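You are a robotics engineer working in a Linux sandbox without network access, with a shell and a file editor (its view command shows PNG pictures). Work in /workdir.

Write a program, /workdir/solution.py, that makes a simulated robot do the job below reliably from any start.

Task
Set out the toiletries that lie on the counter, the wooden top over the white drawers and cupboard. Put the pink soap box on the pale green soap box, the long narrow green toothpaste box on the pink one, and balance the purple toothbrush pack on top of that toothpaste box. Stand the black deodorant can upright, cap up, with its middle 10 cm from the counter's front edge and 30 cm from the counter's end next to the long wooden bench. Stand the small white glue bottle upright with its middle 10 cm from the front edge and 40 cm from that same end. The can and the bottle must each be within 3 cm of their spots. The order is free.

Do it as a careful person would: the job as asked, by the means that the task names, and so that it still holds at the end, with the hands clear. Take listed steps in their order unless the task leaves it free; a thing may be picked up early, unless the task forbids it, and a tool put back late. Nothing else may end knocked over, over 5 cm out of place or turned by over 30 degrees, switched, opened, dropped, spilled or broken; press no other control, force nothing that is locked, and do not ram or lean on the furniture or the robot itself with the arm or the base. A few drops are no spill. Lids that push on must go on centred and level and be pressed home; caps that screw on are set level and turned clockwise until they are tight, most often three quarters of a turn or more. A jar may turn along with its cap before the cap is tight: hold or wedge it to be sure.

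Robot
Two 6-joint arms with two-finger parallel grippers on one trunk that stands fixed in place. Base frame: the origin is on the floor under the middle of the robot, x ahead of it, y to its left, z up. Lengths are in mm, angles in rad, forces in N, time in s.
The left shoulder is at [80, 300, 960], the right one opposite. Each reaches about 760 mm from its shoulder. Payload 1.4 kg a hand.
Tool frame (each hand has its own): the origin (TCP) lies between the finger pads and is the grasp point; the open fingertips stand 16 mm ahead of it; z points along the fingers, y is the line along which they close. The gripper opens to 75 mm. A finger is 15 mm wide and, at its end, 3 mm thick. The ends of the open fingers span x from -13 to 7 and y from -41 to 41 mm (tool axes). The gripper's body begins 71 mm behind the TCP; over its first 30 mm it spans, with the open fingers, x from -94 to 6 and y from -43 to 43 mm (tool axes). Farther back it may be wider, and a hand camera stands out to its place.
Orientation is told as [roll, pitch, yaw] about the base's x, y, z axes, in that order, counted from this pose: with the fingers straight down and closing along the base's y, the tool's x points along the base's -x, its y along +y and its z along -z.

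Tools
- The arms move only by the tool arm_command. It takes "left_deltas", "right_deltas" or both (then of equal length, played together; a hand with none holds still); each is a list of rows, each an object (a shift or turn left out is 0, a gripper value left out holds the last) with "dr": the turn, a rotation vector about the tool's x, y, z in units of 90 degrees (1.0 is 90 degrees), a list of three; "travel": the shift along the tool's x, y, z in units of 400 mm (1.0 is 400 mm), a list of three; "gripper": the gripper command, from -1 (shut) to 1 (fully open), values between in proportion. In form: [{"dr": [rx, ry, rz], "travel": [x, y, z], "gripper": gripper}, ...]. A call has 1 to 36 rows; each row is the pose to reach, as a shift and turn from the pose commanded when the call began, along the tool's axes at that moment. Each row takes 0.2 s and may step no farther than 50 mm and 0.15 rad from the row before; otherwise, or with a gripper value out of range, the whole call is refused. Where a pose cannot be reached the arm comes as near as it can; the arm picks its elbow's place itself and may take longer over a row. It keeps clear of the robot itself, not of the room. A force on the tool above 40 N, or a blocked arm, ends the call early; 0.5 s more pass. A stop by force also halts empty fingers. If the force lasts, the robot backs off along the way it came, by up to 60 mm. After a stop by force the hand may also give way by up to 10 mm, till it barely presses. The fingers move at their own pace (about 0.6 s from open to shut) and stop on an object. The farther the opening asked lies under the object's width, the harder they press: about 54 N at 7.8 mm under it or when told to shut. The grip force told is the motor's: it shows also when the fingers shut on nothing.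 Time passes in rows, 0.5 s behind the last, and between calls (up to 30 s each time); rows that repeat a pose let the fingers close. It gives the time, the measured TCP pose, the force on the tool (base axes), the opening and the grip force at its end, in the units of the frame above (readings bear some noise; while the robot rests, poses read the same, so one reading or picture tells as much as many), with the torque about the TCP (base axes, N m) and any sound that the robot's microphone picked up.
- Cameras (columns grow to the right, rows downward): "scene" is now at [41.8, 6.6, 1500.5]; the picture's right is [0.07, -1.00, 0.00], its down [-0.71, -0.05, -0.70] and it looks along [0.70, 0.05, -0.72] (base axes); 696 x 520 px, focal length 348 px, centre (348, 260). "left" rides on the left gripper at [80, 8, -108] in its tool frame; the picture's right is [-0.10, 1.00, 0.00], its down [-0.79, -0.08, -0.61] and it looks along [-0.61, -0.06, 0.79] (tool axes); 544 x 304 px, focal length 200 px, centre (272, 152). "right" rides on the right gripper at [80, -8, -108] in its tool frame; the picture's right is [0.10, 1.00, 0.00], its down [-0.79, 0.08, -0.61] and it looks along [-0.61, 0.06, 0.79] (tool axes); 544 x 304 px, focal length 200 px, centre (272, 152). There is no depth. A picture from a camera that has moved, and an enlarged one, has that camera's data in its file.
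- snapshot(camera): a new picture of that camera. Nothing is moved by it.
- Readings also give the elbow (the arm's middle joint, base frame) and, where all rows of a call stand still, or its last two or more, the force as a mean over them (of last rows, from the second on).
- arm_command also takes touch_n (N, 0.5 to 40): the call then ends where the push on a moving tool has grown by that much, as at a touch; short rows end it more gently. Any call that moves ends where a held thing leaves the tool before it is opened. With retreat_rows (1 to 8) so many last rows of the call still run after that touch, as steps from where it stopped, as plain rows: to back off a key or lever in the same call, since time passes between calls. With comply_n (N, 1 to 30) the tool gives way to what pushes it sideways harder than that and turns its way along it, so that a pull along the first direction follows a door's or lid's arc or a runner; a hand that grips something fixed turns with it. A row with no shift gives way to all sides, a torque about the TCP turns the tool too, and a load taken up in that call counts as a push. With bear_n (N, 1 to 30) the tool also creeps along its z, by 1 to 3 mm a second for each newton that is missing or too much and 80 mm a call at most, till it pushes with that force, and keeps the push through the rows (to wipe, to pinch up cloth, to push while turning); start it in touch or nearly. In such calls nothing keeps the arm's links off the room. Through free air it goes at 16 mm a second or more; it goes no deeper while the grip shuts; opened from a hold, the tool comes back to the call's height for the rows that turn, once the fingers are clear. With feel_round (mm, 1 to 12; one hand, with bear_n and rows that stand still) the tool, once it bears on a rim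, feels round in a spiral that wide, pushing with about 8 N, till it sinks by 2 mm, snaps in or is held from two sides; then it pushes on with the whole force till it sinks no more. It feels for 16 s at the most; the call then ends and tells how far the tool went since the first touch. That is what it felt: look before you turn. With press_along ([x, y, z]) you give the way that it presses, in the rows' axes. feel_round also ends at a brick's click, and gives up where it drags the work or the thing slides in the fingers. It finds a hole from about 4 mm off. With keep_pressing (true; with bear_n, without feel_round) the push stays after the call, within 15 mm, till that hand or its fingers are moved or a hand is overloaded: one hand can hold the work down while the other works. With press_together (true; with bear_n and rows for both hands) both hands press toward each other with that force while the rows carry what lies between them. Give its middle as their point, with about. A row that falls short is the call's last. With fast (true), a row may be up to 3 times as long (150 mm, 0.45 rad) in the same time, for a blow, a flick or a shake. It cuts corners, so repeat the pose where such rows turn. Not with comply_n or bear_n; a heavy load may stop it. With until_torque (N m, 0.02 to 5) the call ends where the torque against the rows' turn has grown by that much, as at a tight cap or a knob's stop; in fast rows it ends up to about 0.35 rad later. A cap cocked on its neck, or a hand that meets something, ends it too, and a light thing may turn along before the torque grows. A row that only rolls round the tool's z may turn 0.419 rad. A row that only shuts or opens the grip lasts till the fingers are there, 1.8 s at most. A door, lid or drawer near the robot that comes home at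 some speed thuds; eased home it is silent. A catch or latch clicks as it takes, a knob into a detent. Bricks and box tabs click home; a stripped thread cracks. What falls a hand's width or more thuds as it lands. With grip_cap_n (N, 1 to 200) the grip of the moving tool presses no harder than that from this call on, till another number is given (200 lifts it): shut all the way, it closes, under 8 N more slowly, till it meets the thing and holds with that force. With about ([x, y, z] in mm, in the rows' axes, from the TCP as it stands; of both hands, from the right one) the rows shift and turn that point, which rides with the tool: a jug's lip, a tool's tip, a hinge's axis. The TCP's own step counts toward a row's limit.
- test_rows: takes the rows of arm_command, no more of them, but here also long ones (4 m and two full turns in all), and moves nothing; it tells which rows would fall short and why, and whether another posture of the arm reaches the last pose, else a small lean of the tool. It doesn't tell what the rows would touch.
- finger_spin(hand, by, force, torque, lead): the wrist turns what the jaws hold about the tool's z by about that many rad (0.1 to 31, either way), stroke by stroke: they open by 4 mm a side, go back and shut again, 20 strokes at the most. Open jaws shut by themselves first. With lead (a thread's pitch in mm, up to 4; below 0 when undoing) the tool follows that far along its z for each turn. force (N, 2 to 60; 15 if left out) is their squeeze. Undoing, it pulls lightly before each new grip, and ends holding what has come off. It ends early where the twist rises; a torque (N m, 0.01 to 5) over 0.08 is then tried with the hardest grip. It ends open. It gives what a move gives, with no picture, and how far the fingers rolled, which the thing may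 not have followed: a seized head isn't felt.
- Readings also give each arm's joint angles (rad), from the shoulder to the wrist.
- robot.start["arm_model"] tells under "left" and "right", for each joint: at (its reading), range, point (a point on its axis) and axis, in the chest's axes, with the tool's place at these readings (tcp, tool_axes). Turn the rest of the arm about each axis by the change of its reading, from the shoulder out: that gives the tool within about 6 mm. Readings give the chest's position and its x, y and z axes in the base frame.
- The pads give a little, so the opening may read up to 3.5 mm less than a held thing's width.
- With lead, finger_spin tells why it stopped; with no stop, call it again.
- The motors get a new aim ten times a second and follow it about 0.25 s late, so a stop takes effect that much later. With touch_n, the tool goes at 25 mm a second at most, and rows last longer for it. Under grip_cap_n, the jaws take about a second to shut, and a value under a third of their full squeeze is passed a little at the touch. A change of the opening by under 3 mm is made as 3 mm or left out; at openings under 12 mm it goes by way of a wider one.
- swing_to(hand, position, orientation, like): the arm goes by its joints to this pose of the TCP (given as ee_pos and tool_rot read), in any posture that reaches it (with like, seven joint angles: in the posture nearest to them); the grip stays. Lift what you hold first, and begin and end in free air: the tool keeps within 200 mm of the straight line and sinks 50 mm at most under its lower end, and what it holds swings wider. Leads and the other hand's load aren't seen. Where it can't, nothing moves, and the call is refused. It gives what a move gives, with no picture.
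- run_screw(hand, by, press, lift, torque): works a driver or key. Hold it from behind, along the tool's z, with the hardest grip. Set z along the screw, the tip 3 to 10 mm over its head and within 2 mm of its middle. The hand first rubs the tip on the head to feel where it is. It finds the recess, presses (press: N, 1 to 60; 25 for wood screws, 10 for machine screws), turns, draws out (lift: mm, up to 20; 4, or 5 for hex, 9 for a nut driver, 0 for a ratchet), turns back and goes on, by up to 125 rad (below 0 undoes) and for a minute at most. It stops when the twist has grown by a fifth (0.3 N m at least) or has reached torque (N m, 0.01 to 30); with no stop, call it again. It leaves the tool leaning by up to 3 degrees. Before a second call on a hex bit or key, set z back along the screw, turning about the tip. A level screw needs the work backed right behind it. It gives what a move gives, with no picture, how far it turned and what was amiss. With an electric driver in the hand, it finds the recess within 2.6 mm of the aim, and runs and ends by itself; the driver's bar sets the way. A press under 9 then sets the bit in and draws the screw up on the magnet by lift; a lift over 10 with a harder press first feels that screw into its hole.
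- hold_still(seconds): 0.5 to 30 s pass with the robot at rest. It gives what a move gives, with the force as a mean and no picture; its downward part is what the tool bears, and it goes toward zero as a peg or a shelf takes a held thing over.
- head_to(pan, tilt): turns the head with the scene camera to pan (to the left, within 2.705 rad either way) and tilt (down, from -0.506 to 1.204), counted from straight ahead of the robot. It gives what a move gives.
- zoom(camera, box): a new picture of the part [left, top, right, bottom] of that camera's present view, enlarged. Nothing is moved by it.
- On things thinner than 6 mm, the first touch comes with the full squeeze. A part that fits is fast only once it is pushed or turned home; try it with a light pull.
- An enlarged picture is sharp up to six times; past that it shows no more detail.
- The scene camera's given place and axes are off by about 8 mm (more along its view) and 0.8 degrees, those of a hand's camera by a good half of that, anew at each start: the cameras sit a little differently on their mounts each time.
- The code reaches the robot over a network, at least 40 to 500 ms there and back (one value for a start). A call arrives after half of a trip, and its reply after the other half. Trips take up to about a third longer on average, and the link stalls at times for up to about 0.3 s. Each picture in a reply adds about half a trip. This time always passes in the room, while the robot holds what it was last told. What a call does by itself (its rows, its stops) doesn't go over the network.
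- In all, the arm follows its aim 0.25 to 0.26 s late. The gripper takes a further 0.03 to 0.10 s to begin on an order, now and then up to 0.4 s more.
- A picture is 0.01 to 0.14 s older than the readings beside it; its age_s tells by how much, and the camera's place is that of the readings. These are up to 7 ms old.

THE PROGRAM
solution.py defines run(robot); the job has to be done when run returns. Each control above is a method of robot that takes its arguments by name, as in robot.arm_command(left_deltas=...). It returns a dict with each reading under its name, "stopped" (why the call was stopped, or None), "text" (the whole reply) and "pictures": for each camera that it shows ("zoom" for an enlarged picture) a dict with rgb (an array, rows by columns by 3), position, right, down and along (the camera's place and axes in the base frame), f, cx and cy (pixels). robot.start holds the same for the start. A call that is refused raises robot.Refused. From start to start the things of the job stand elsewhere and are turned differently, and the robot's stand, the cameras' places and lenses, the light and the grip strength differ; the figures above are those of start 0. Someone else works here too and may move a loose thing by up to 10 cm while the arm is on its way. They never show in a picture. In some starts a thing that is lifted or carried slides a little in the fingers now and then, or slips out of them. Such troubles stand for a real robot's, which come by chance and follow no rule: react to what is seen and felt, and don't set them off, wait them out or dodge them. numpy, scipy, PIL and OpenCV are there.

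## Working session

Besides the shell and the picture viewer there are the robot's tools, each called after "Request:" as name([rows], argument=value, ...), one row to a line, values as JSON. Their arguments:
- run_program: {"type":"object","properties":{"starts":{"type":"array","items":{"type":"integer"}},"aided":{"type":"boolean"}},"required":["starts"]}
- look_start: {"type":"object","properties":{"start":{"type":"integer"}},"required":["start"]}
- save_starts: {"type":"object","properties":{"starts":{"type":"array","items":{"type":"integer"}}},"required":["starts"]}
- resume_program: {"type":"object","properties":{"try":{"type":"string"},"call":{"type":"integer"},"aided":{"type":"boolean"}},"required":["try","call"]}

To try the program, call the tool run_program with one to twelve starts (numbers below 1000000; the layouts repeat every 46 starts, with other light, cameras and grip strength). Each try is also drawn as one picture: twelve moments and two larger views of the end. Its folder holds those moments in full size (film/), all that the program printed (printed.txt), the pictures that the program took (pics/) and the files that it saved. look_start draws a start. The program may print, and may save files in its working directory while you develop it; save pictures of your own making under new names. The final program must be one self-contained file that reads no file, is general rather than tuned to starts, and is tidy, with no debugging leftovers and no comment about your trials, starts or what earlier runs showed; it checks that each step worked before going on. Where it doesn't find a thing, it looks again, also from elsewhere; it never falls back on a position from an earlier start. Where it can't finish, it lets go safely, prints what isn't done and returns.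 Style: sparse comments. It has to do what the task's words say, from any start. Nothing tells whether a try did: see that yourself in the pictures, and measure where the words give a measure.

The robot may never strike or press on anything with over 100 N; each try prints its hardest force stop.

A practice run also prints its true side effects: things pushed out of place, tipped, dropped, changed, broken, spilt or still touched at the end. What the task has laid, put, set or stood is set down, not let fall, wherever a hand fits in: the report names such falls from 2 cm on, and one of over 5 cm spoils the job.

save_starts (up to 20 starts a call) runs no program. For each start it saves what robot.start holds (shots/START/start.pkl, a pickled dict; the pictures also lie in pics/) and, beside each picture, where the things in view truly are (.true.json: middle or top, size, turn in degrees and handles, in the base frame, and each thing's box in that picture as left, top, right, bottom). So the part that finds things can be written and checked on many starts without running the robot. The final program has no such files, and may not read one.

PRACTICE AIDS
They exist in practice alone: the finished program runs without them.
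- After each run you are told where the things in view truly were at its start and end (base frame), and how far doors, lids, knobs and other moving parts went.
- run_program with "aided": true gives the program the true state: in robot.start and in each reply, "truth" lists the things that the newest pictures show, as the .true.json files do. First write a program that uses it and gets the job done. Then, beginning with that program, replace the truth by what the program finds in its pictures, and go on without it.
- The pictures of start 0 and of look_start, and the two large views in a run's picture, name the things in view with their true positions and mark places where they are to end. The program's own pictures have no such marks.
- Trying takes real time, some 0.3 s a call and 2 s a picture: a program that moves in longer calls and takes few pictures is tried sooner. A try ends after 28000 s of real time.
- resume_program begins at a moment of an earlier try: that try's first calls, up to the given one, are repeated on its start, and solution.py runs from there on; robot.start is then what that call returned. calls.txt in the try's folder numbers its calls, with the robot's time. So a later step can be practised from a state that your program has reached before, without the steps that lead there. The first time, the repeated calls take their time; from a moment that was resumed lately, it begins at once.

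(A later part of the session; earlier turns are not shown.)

```bash
cd /workdir && sed -n 1,620p solution.py
```

```text
"""Sets out the toiletries on the counter.

The head camera maps the counter and the things on it. The hand cameras tie each
hand to that map before every grasp and every set-down. Lengths are in mm.
"""
import copy
from collections import Counter as Tally, namedtuple
from contextlib import suppress
from heapq import heappop, heappush
from itertools import count as count_up, cycle, product

import cv2
import numpy as np
from scipy.ndimage import gaussian_filter1d
from scipy.spatial import ConvexHull
from scipy.spatial.transform import Rotation

TOP = 900.0
COUNTER_SIZE = (608.0, 1010.0, 25.5)
BYSTANDERS = ("juice", "drink")
UP = np.array([0.0, 0.0, 1.0])
DOWN = np.diag([-1.0, 1.0, -1.0])
CORNERS = np.array(list(product((-1.0, 1.0), repeat=3)))


# ---------------------------------------------------------------- geometry

def turn(vector):
    return Rotation.from_rotvec(vector).as_matrix()


def turn_of(R):
    return Rotation.from_matrix(R).as_rotvec()


def about_axis(angle, i, j):
    R = np.zeros(np.shape(angle) + (3, 3)) + np.eye(3)
    R[..., i, i] = R[..., j, j] = np.cos(angle)
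    R[..., j, i] = np.sin(angle)
    R[..., i, j] = -R[..., j, i]
    return R


def rx(angle):
    return about_axis(angle, 1, 2)


def ry(angle):
    return about_axis(angle, 2, 0)


def rz(angle):
    return about_axis(angle, 0, 1)


def inv(R):
    return np.swapaxes(R, -1, -2)


def apply(R, v):
    return (R @ np.asarray(v, float)[..., None])[..., 0]


def norm(v):
    return np.linalg.norm(v, axis=-1)


def unit(v):
    return v / np.maximum(norm(v), 1e-9)[..., None]


def combos(*values):
    return [a.ravel() for a in np.meshgrid(*values, indexing="ij")]


class Pose(namedtuple("Pose", "p R")):
    """A place and axes, or an array of them."""

    def __mul__(self, other):
        return Pose(self.p + apply(self.R, other.p), self.R @ other.R)

    def inverse(self):
        return Pose(-apply(inv(self.R), self.p), inv(self.R))

    def pick(self, index):
        return Pose(self.p[index], self.R[index])

    def shifted(self, shift):
        return Pose(self.p + shift, self.R)

    def placed(self, points):
        return self.p[..., None, :] + points @ inv(self.R)


def twist(x, about):
    R = turn(x[3:])
    return Pose(about - R @ about + x[:3], R)


class Solid(namedtuple("Solid", "p R half round", defaults=[False])):
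    """A box, or a cylinder about its z."""

    def distance(self, points):
        d = np.abs((points - self.p) @ self.R)
        if self.round:
            d = np.stack([np.hypot(d[..., 0], d[..., 1]) - self.half[0], d[..., 2] - self.half[2]], -1)
        else:
            d = d - self.half
        return norm(np.maximum(d, 0)) + np.minimum(d.max(-1), 0)

    def hides(self, points, eye):
        start = (points - self.p) @ self.R
        ray = (eye - self.p) @ self.R - start + 1e-9
        a, b = (-np.array(self.half) - start) / ray, (self.half - start) / ray
        enter, leave = np.minimum(a, b).max(-1), np.maximum(a, b).min(-1)
        return (leave > np.maximum(enter, 0.01)) & (enter < 1)


def gap(points, radii, solids):
    """The least distance of each set of balls from the solids."""
    least = np.full(points.shape[:-2], 60.0)
    for solid in solids:
        near = norm(points - solid.p) < norm(solid.half) + radii + 60
        distance = np.full(near.shape, 200.0)
        distance[near] = solid.distance(points[near])
        least = np.minimum(least, (distance - radii).min(-1))
    return least


def solids_of(things):
    return [solid for thing in things for solid in thing.solids()]


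def lathe(profile, squash=1.0):
    angles = np.arange(24) * np.pi / 12
    return np.array([[r * np.cos(a), squash * r * np.sin(a), z] for z, r in profile for a in angles])


def polyline(points, closed=False):
    points = np.concatenate([points, points[:1]]) if closed else points
    return np.stack([points[:-1], points[1:]], 1)


def silhouette(points, eye):
    along = unit(points.mean(0) - eye)
    across = unit(np.cross(along, [0.3, 0.5, 0.81]))
    q = (points - eye) @ np.array([across, np.cross(along, across), along]).T
    return polyline(points[ConvexHull(q[:, :2] / np.maximum(q[:, 2:], 1.0)).vertices], closed=True)


# ------------------------------------------------------------------ things

class Thing:
    """A box at the pose p, R. 'rests' lists the ways it can lie, the usual one first."""

    def __init__(self, name, size, rests=()):
        self.name, self.half = name, np.array(size) / 2
        self.rests = [np.eye(3), *rests]
        self.hulls = [CORNERS * self.half]
        self.parts = [(np.zeros(3), self.half, False)]
        self.symmetry = np.pi
        self.p = self.R = self.doubted = None

    def at(self, p, R):
        other = copy.copy(self)
        other.p, other.R, other.doubted = np.array(p, float), R, False
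        return other

    def resting(self, xy, R, level):
        return self.at([xy[0], xy[1], level - (np.concatenate(self.hulls) @ R[2]).min()], R)

    def pose(self):
        return Pose(self.p, self.R)

    def rest(self):
        return max(self.rests, key=lambda rest: abs(rest[2] @ self.R[2]))

    def leans(self):
        return np.abs(self.R[2]).max() < 0.9999

    def settled(self):
        """Its axes once it has settled on the face that points down most."""
        normal = max([*self.R.T, *-self.R.T], key=lambda axis: axis[2])
        return Rotation.align_vectors([UP], [normal])[0].as_matrix() @ self.R

    def placed(self, points):
        return self.p + points @ self.R.T

    def heights(self):
        z = self.placed(np.concatenate(self.hulls))[:, 2]
        return z.min(), z.max()

    def footing(self):
        """The heading of its longer level side, and its half length, width and height as it rests."""
        upright = np.abs(self.R[2]).argmax()
        long, short = sorted({0, 1, 2} - {upright}, key=lambda axis: -self.half[axis])
        return np.arctan2(self.R[1, long], self.R[0, long]), self.half[[long, short, upright]]

    def grid(self, step, inset=0):
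        """Points all over its top."""
        heading, halves = self.footing()
        x, y = np.meshgrid(*[np.arange(inset - half, half - inset, step) for half in halves[:2]], indexing="ij")
        return self.p + np.stack([x, y, 0 * x + halves[2]], -1) @ rz(heading).T

    def from_middle(self, point):
        """How far the point lies off its middle, in half lengths and half widths."""
        heading, halves = self.footing()
        return np.abs((point - self.p) @ rz(heading) / halves)[..., :2].max(-1)

    def carries(self, other):
        return abs(other.heights()[0] - self.heights()[1]) < 4 and self.from_middle(other.p) < 1

    def solids(self):
        return [Solid(self.placed(c), self.R, half, is_round) for c, half, is_round in self.parts]

    def edges(self, eye):
        eye = (eye - self.p) @ self.R
        facing = CORNERS * eye > self.half
        pairs = [(i, i | bit) for i in range(8) for axis, bit in enumerate((4, 2, 1))
                 if not i & bit and np.delete(facing[i], axis).any()]
        return self.placed(self.hulls[0][np.array(pairs, int).reshape(-1, 2)])

    def skin(self):
        """Points on the surface, in the thing's own axes."""
        points = []
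        for centre, half, is_round in self.parts:
            steps = [np.linspace(-h, h, 2 + int(h / 14)) for h in half]
            if is_round:
                points.append(centre + lathe([(z, half[0]) for z in steps[2]])[::3])
            else:
                points.append(centre + np.stack(combos(*steps), 1))
        return np.concatenate(points)


class Bottle(Thing):
    """A body of revolution; each profile lists (height, radius) of one convex piece."""

    def __init__(self, name, profiles, squash=1.0, rests=()):
        height, radius = profiles[-1][-1][0], max(r for _, r in profiles[0])
        super().__init__(name, (2 * radius, 2 * radius * squash, height), rests)
        middle = UP * height / 2
        self.hulls = [lathe(p, squash if i == 0 else 1.0) - middle for i, p in enumerate(profiles)]
        self.parts = []
        for profile in profiles:
            (low, _), (high, radius) = np.min(profile, 0), np.max(profile, 0)
            self.parts.append((UP * (low + high) / 2 - middle, np.array([radius, radius, (high - low) / 2]), True))
        self.symmetry = np.pi if squash < 1 else 0.0

    def edges(self, eye):
        edges = []
        for i, hull in enumerate(self.hulls):
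            outline = silhouette(self.placed(hull), eye)
            for j, solid in enumerate(self.solids()):
                if j != i:
                    outline = outline[~solid.hides(outline.mean(1), eye)]
            edges.append(outline)
        return np.concatenate(edges)


class Pack(Thing):
    """A card with a blister along its middle."""

    def __init__(self, name):
        super().__init__(name, (236, 36, 15))
        self.parts = [(UP * -7.0, np.array([118, 18, 0.5]), False), (np.zeros(3), np.array([92, 10, 7.5]), False)]
        self.hulls = [centre + CORNERS * half for centre, half, _ in self.parts]

    def edges(self, eye):
        pieces = [np.linspace(a, b, 13) for a, b in polyline(self.hulls[0][[1, 3, 7, 5]], closed=True)]
        edges = self.placed(np.concatenate([polyline(p) for p in pieces]))
        return edges[~self.solids()[1].hides(edges.mean(1), eye)]


class Counter(Thing):
    """The slab of the counter: x runs to the wall and y to the bench."""

    def __init__(self):
        super().__init__("counter", COUNTER_SIZE)

    def spot(self, from_front, from_bench):
        return self.placed(self.half * [-1, 1, 1] + [from_front, -from_bench, 0])


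def make_things():
    on_side, on_end = rx(np.pi / 2), ry(np.pi / 2)
    things = [
        Bottle("juice", [[(0, 36), (8, 40), (150, 40), (205, 19)], [(205, 20), (237, 20)]]),
        Bottle("drink", [[(0, 26), (8, 33), (102, 33), (115, 27)]]),
        Bottle("can", [[(0, 22.5), (2.5, 24.5), (125.5, 24.5), (128, 22.5)]], rests=[on_end]),
        Pack("pack"),
        Thing("paste", (146, 40, 34), [on_side]),
        Thing("green", (96, 64, 31), [on_side, on_end]),
        Thing("pink", (96, 64, 31), [on_side, on_end]),
        Bottle("glue", [[(0, 19.5), (3, 21.5), (62, 21.5), (68, 19.5), (73, 13)], [(78, 9.5), (91, 9.5)],
                        [(91, 6), (108, 2.5)]], squash=32 / 43, rests=[on_side, on_side.T]),
    ]
    return {thing.name: thing for thing in things}


# ------------------------------------------------------------------ vision

# Per component, in hundredths: weight, mean and spread of log(R/G), log(G/B), log(G), counted from the wood's.
COLOURS = {
    "wood": [(80, 0, 1, -1, 2, 3, 7), (10, -5, -8, 1, 2, 4, 11), (10, 1, 3, -10, 4, 6, 30)],
    "pink": [(67, -8, -15, 29, 4, 3, 8), (20, 6, -4, -37, 4, 4, 16), (13, -6, -18, -1, 4, 6, 18)],
    "green": [(55, -24, 1, 32, 4, 4, 8), (26, -22, 11, -25, 6, 8, 18), (19, -20, -9, 24, 6, 6, 15)],
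    "paste": [(48, -16, -5, 31, 3, 7, 9), (38, -13, 7, -10, 3, 8, 15), (14, -6, -1, -34, 5, 14, 28)],
    "pack": [(41, -11, -25, -23, 4, 10, 32), (34, -18, -30, -54, 4, 5, 14), (25, -2, -61, -80, 6, 11, 26)],
    "can": [(41, -13, -24, -80, 3, 4, 40), (35, 0, -25, -140, 6, 33, 41), (24, -9, -44, -73, 3, 9, 29)],
    "glue": [(53, -9, -13, -6, 3, 4, 12), (32, -13, -20, 23, 2, 3, 11), (15, -27, 20, -53, 11, 17, 25)],
    "juice": [(57, 19, 56, -2, 6, 11, 8), (28, 29, 70, -39, 4, 23, 9), (15, -7, -13, -1, 3, 3, 12)],
    "drink": [(25, -11, -19, -16, 2, 3, 8), (35, -13, -13, 2, 5, 10, 28), (40, -51, 30, -49, 11, 10, 16)],
}
TINT = np.float32([[1, 0, 0], [-1, 1, 1], [0, -1, 0]])
RANDOM = np.random.default_rng(0)


def sample(image, uv):
    flat = uv.reshape(len(uv), -1, 2).astype(np.float32)
    values = cv2.remap(image, flat[..., 0], flat[..., 1], cv2.INTER_LINEAR, borderMode=cv2.BORDER_REPLICATE)
    return values.reshape(uv.shape[:-1] + image.shape[2:])


def paint(image, uv, value):
    cv2.fillConvexPoly(image, cv2.convexHull(np.clip(uv, -5000, 5000).round().astype(np.int32)), value)


def disc(radius):
    return cv2.getStructuringElement(cv2.MORPH_ELLIPSE, (2 * radius + 1, 2 * radius + 1))


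class View:
    """A picture with its camera's pose. 'free' marks the pixels that may be used."""

    def __init__(self, picture):
        rgb = picture["rgb"].astype(np.float32)
        axes = np.array([picture["right"], picture["down"], picture["along"]]).T
        self.pose = Pose(np.array(picture["position"], float), turn(turn_of(axes)))
        self.f, self.centre = picture["f"], np.array([picture["cx"], picture["cy"]]) - 0.5
        self.lab = cv2.GaussianBlur(cv2.cvtColor(rgb / 255, cv2.COLOR_RGB2Lab) * np.float32([1, 2, 2]), (0, 0), 0.6)
        self.tint = np.log(cv2.GaussianBlur(rgb, (0, 0), 0.6) + 6) @ TINT
        self.free = np.ones(rgb.shape[:2], np.uint8)
        self.size = np.array(rgb.shape[1::-1])
        self.likeness = {}

    def depth(self, points):
        return (points - self.pose.p) @ self.pose.R[:, 2]

    def project(self, points):
        q = (points - self.pose.p) @ self.pose.R
        return self.centre + self.f * q[..., :2] / np.maximum(q[..., 2:], 1)

    def on_level(self, uv, z):
        ray = self.pose.R @ np.append(uv - self.centre, self.f)
        return self.pose.p + ray * (z - self.pose.p[2]) / ray[2]

    def shows(self, points, others=()):
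        uv = self.project(points)
        ok = (self.depth(points) > 25) & (uv > 3).all(-1) & (uv < self.size - 4).all(-1)
        u, v = np.clip(uv.round(), 0, self.size - 1).astype(int).T
        ok &= self.free[v, u].T > 0
        for thing in others:
            for solid in thing.solids():
                ok &= ~solid.hides(points, self.pose.p)
        return ok

    def cover(self, points, margin):
        mask = np.ones_like(self.free)
        paint(mask, self.project(points), 0)
        self.free &= cv2.erode(mask, disc(margin))

    def cover_balls(self, points, radii):
        for uv, depth, radius in zip(self.project(points), self.depth(points), radii):
            if depth > 100:
                cv2.circle(self.free, uv.round().astype(int).tolist(), int(self.f * (radius + 18) / depth), 0, -1)

    def classify(self, counter):
        """Rates each pixel's likeness to each thing; beyond the counter, colours count for little."""
        points = counter.grid(12).reshape(-1, 3)
        uv = self.project(points[self.shows(points)])
        wood = np.median(sample(self.tint, uv) if len(uv) else self.tint.reshape(-1, 3), 0)
        density = dict.fromkeys(COLOURS, 0.0)
        for name, table in COLOURS.items():
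            for weight, mean, spread in (np.split(row, [1, 4]) for row in np.float32(table) / 100):
                clipped = np.minimum((wood + mean) @ np.linalg.inv(TINT), np.float32(np.log(261))) @ TINT
                density[name] += weight / spread.prod() * np.exp(-0.5 * (((self.tint - clipped) / spread) ** 2).sum(-1))
        rivals = density["wood"] + 0.1 * sum(density.values()) + 2
        other = 0.3 * (1 - density["wood"] / rivals)
        cap = np.full(self.free.shape, 0.25, np.float32)
        if len(uv):
            paint(cap, self.project(points[self.depth(points) > 20]), 1)
        self.likeness = {name: np.clip(own / (0.9 * own + rivals), other, cap) for name, own in density.items()}

    def outline(self, thing, others, step=6):
        """Evenly spread points on the thing's visible edges, with the edges' normals in the picture."""
        edges = thing.edges(self.pose.p)
        counts = 1 + (norm(edges[:, 1] - edges[:, 0]) / 1.5).astype(int)
        tangents = np.repeat((edges[:, 1] - edges[:, 0]) / counts[:, None], counts, 0)
        places = np.arange(counts.sum()) - np.repeat(np.cumsum(counts) - counts, counts) + 0.5
        points = np.repeat(edges[:, 0], counts, 0) + tangents * places[:, None]
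        ok = self.shows(points, [other for other in others if other.name != thing.name])
        along = self.project(points[ok] + tangents[ok]) - self.project(points[ok])
        chosen = np.flatnonzero(np.diff(np.cumsum(norm(along)) // step))
        return points[ok][chosen], unit(along[chosen])[:, ::-1] * [1, -1]

    def peaks(self, points, normals, reach):
        """How clearly an edge runs at each offset along the normals."""
        offsets, along = np.arange(-reach - 2, reach + 3), np.arange(-3, 4, 1.5)
        uv = (self.project(points)[:, None, None] + offsets[:, None, None] * normals[:, None, None]
              + along[:, None] * (normals[:, ::-1] * [1, -1])[:, None, None])
        colours = sample(self.lab, uv)
        slopes = (colours[:, 2:] - colours[:, :-2]) / 2
        strength = norm(slopes.mean(2)) ** 3 / (norm(slopes).mean(2) + 0.3) ** 2
        a, b, c = strength[:, :-2], strength[:, 1:-1], strength[:, 2:]
        weight = ((b > a) & (b >= c)) * b ** 2 / (b ** 2 + 9) * (sample(self.free, uv[:, 2:-2, 2]) > 0)
        fraction = np.clip(0.5 * (a - c) / np.minimum(a - 2 * b + c, -1e-6), -0.5, 0.5)
        peaks = weight * (1 - np.abs(fraction))
        peaks[:, 1:] += (weight * np.maximum(fraction, 0))[:, :-1]
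        peaks[:, :-1] += (weight * np.maximum(-fraction, 0))[:, 1:]
        return peaks

    def support(self, thing, others=()):
        """The share of the thing's visible edges that the picture bears out, and their count."""
        points, normals = self.outline(thing, others)
        if not len(points):
            return 0.0, 0
        found = self.peaks(points, normals, 2) @ [0.3, 1, 1, 1, 0.3]
        return np.minimum(found / 0.35, 1).mean(), len(points)

    def stencil(self, thing, corner, size):
        """A kernel that averages the thing's silhouette, less the band round it."""
        inside = np.zeros(size[::-1], np.uint8)
        for hull in thing.hulls:
            paint(inside, self.project(thing.placed(hull)) - corner, 1)
        band = cv2.dilate(inside, disc(5)) - cv2.dilate(inside, disc(1))
        return np.float32(inside / max(inside.sum(), 1) - 0.7 * band / max(band.sum(), 1))


def best_offset(J, peaks, now, tries):
    """The most likely parameters (unit prior), where J gives the edges' offsets per change from 'now'."""
    reach = peaks.shape[1] // 2

    def score(X, blur):
        table = np.log1p(15 * np.sqrt(blur) * gaussian_filter1d(peaks, blur, axis=1, mode="constant"))
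        index = np.clip(np.round((X - now) @ J.T).astype(int) + reach, 0, 2 * reach)
        return 0.3 * table[np.arange(len(J)), index].sum(1) - 0.5 * (X ** 2).sum(1)

    blur = max(1.0, reach / 9)
    X = RANDOM.standard_normal((tries + 1, len(now)))
    X[0] = 0
    X = now + X * min(1.0, 0.6 * reach / np.sqrt((J ** 2).sum(1).mean()))
    X = X[np.argsort(-score(X, blur))[:12]]
    for width in np.geomspace(1.3 * blur, 0.8, 10):
        miss = np.arange(-reach, reach + 1) - ((X - now) @ J.T)[..., None]
        pull = peaks * np.exp(-0.5 * (miss / width) ** 2)
        total = pull.sum(2) + 1e-9
        weight = 0.3 * total / (total + 0.15) / width ** 2
        H = J.T * weight[:, None] @ J + np.eye(len(now))
        X = X + np.linalg.solve(H, ((weight * (pull * miss).sum(2) / total) @ J - X)[..., None])[..., 0]
    return X[np.argmax(score(X, 1.0))]


def align(view, things, others, about, spread, stages, x=np.zeros(6)):
    """The rigid motion that lays the things' edges on the picture's, and its parameters.

    'spread' holds the likely shifts and turns about the point; stages lists (reach, tries); x is where to begin.
    """
    spread = np.diag(spread)
    for reach, tries in stages:
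        motion = twist(spread @ x, about)
        moved = [thing.at(*(motion * thing)) for thing in things]
        blockers = [thing for thing in moved + list(others) if thing.name != "counter"]
        points, normals = map(np.concatenate, zip(*[view.outline(thing, blockers) for thing in moved]))
        if len(points) < 4:
            break
        nudges = spread[:3].T[:, None] + np.cross(spread[3:].T[:, None], points - motion.placed(about[None]))
        J = ((view.project(points + 1e-3 * nudges) - view.project(points)) * normals).sum(-1).T / 1e-3
        x = best_offset(J, view.peaks(points, normals, reach), x, tries)
    return twist(spread @ x, about), x


def refit(view, thing, others, shift, yaw, reach):
    spread = [shift, shift, shift, yaw, yaw, yaw] if thing.leans() else [shift, shift, 0, 0, 0, yaw]
    return thing.at(*(align(view, [thing], others, thing.p, spread, [(reach, 40 * reach), (4, 0)])[0] * thing))


def refit_held(view, held):
    """The held thing in the tool's axes: most often near where it was, else slid or turned in the fingers."""
    across, merit, best = 4 if isinstance(held, Pack) else 1.5, 0.0, held
    for slide, swing, rarity, starts in ((1.5, 0.03, 0, 12), (10, 0.25, 4, 30), (28, 0.7, 6, 120)):
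        if slide > 10 and view.support(best)[0] > 0.8:
            break
        spread = [slide, across, slide, min(swing / 1.5, 0.04), swing, min(swing / 1.5, 0.04)]
        for start in [np.zeros(6), *RANDOM.standard_normal((starts, 6))]:
            motion, x = align(view, [held], [], np.zeros(3), spread, [(16, 200), (8, 0), (4, 0)], start)
            fit = held.at(*(motion * held))
            share, count = view.support(fit)
            value = 0.7 * count * (share - 0.5) - x @ x / 2 - rarity
            if value > merit and min(solid.distance(UP * 6) for solid in fit.solids()) < 16:
                merit, best = value, fit
    return best


def find_counter(view):
    """The counter, with the camera's correction that makes it level at its known height."""
    cell = 8
    size = (np.array(COUNTER_SIZE[:2]) / cell).round().astype(int)
    warmth = view.tint[..., 0] + view.tint[..., 1]
    wood = np.clip(warmth - np.percentile(warmth, 35), 0, 0.3) * (view.tint[..., 2] > 4)
    kernel = np.pad(np.ones(size, np.float32), 8, constant_values=-2)
    x, y = np.meshgrid(np.arange(-700, 701, cell), np.arange(-900, 901, cell), indexing="ij")
    plan = np.stack([x, y, 0 * x], -1)
    guesses = []
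    for yaw in np.radians(np.arange(-24, 25, 3)):
        points = plan @ rz(yaw).T + [720, 0, TOP]
        match = cv2.matchTemplate(np.float32(sample(wood, view.project(points))), kernel, cv2.TM_CCORR)
        i, j = np.unravel_index(match.argmax(), match.shape) + np.array(kernel.shape) // 2
        guesses.append((match.max(), yaw, points[i, j]))
    _, yaw, middle = max(guesses, key=lambda guess: guess[0])
    counter = Counter().resting(middle, rz(yaw), TOP - COUNTER_SIZE[2])
    spread = [15, 15, 10, 0.015, 0.015, 0.03]
    seen = align(view, [counter], [], counter.p, spread, [(20, 3000), (7, 200), (4, 0)])[0] * counter
    counter = counter.resting(seen.p, rz(np.arctan2(seen.R[1, 0], seen.R[0, 0])), TOP - COUNTER_SIZE[2])
    return counter, Pose(counter.p, counter.R) * seen.inverse()


def surface(view, thing, others):
    """Pixels that show the thing."""
    points = thing.placed(0.8 * thing.skin())
    return view.project(points[view.shows(points, [other for other in others if other.name != thing.name])])


def rating(view, thing, others):
    """How well edges and colours bear the thing out, from 0 to 1."""
    share, count = view.support(thing, others)
    uv = surface(view, thing, others)
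    if count < 8 or not len(uv):
        return 0.0
    return share ** 2 * np.sqrt(sample(view.likeness[thing.name], uv).mean())


def agreement(witness, thing, others):
    """How well a second view, if there is one, bears the thing out."""
    if witness is None:
        return 1.0
    share, count = witness.support(refit(witness, thing, others, 4, 3 / thing.half.max(), 12), others)
    return 0.25 + 0.75 * share if count >= 12 else 0.9


def matches(view, likeness, guesses, slack):
    """Each guess moved by up to the slack to where its silhouette is filled best, with that fill; the best first."""
    found = []
    for guess in guesses:
        uv, scale = view.project(guess.p), view.f / view.depth(guess.p)
        half, room = int(scale * norm(guess.half) * 1.3) + 8, int(scale * slack)
        patch = cv2.getRectSubPix(likeness, (2 * (half + room) + 1,) * 2, tuple(uv))
        kernel = view.stencil(guess, uv - half, (2 * half + 1,) * 2)
        _, fill, _, where = cv2.minMaxLoc(cv2.matchTemplate(patch, kernel, cv2.TM_CCORR))
        found.append((fill, guess.at(view.on_level(uv + where - room, guess.p[2]), guess.R)))
    return sorted(found, key=lambda pair: -pair[0])


def candidates(view, thing, base, known):
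    """Rated poses at which the thing may rest on the base."""
    level = base.heights()[1]
    likeness = view.likeness[thing.name] * view.free
    for other in known:
        for hull in other.hulls:
            paint(likeness, view.project(other.placed(hull)), 0.2)
    found = []
    for rest in thing.rests:
        height = thing.resting((0, 0), rest, level).p[2]
        points = base.grid(6) + UP * (height - level)
        heat = cv2.GaussianBlur(sample(likeness, view.project(points)) * view.shows(points), (0, 0), 3.5)
        for _ in range(4):
            i, j = np.unravel_index(heat.argmax(), heat.shape)
            if heat[i, j] < 0.2:
                break
            cv2.circle(heat, (int(j), int(i)), 11, 0, -1)
            yaws = np.arange(0, np.pi if thing.symmetry or rest[2, 2] < 0.5 else 0.1, 8 / thing.half.max())
            guesses = [thing.at(points[i, j], rz(yaw) @ rest) for yaw in yaws]
            fill, guess = matches(view, likeness, guesses, 15 + 0.7 * thing.half.max())[0]
            guess = refit(view, guess, known, 5, 6 / thing.half.max(), 9)
            usual = 1.0 if rest is thing.rests[0] or thing.name == "can" else 0.65
            found.append((usual * rating(view, guess, known) * np.sqrt(max(fill, 0)), guess))
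    return found


def landed(view, thing, supports):
    """The thing moved along the line of sight to where it just touches the supports."""
    shifts = np.arange(-60, 61, 2)[:, None] * unit(thing.p - view.pose.p)
    free = gap(thing.pose().shifted(shifts).placed(thing.skin()), 0.0, solids_of(supports)) > -0.5
    return thing.at(thing.p + min(shifts[:-1][free[:-1] & ~free[1:]], key=norm, default=0), thing.R)


def tumbled(view, thing, counter, known):
    """Poses near its last one at which the thing may have come to lie on others or to lean on them."""
    supports, guesses, found = [counter, *known], [], []
    for tilt, rest in zip(RANDOM.uniform(-0.1, 0.65, 240).clip(0), cycle([np.eye(3), *thing.rests[:2]])):
        R = turn(tilt * rz(RANDOM.uniform(0, 2 * np.pi))[:, 0]) @ rz(RANDOM.laplace(0, 0.2)) @ thing.settled() @ rest
        guesses.append(thing.at([*RANDOM.normal(thing.p[:2], 12), TOP + 35], R))
    matched = [guess for _, guess in matches(view, view.likeness[thing.name] * view.free, guesses[1::2], 60)]
    for guess in guesses[::2] + matched:
        for shift, swing, reach in ((7, 0.12, 14), (3, 0.06, 7)):
            guess = refit(view, landed(view, guess, supports), known, shift, swing, reach)
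        guess = landed(view, guess, supports)
        touched = sum(gap(guess.placed(guess.skin()), 0.0, support.solids()) < 6 for support in supports)
        if touched > 1 and np.abs(guess.R[2]).max() < 0.99:
            found.append(guess)
        elif not guess.leans() and any(box.carries(guess) for box in known):
            found.append(guess)
    return found


def overlap(a, b):
    points = a.placed(a.skin())
    return any(solid.distance(points).min() < -5 for solid in b.solids())


def find_things(view, counter, missing, known, witness=None):
```

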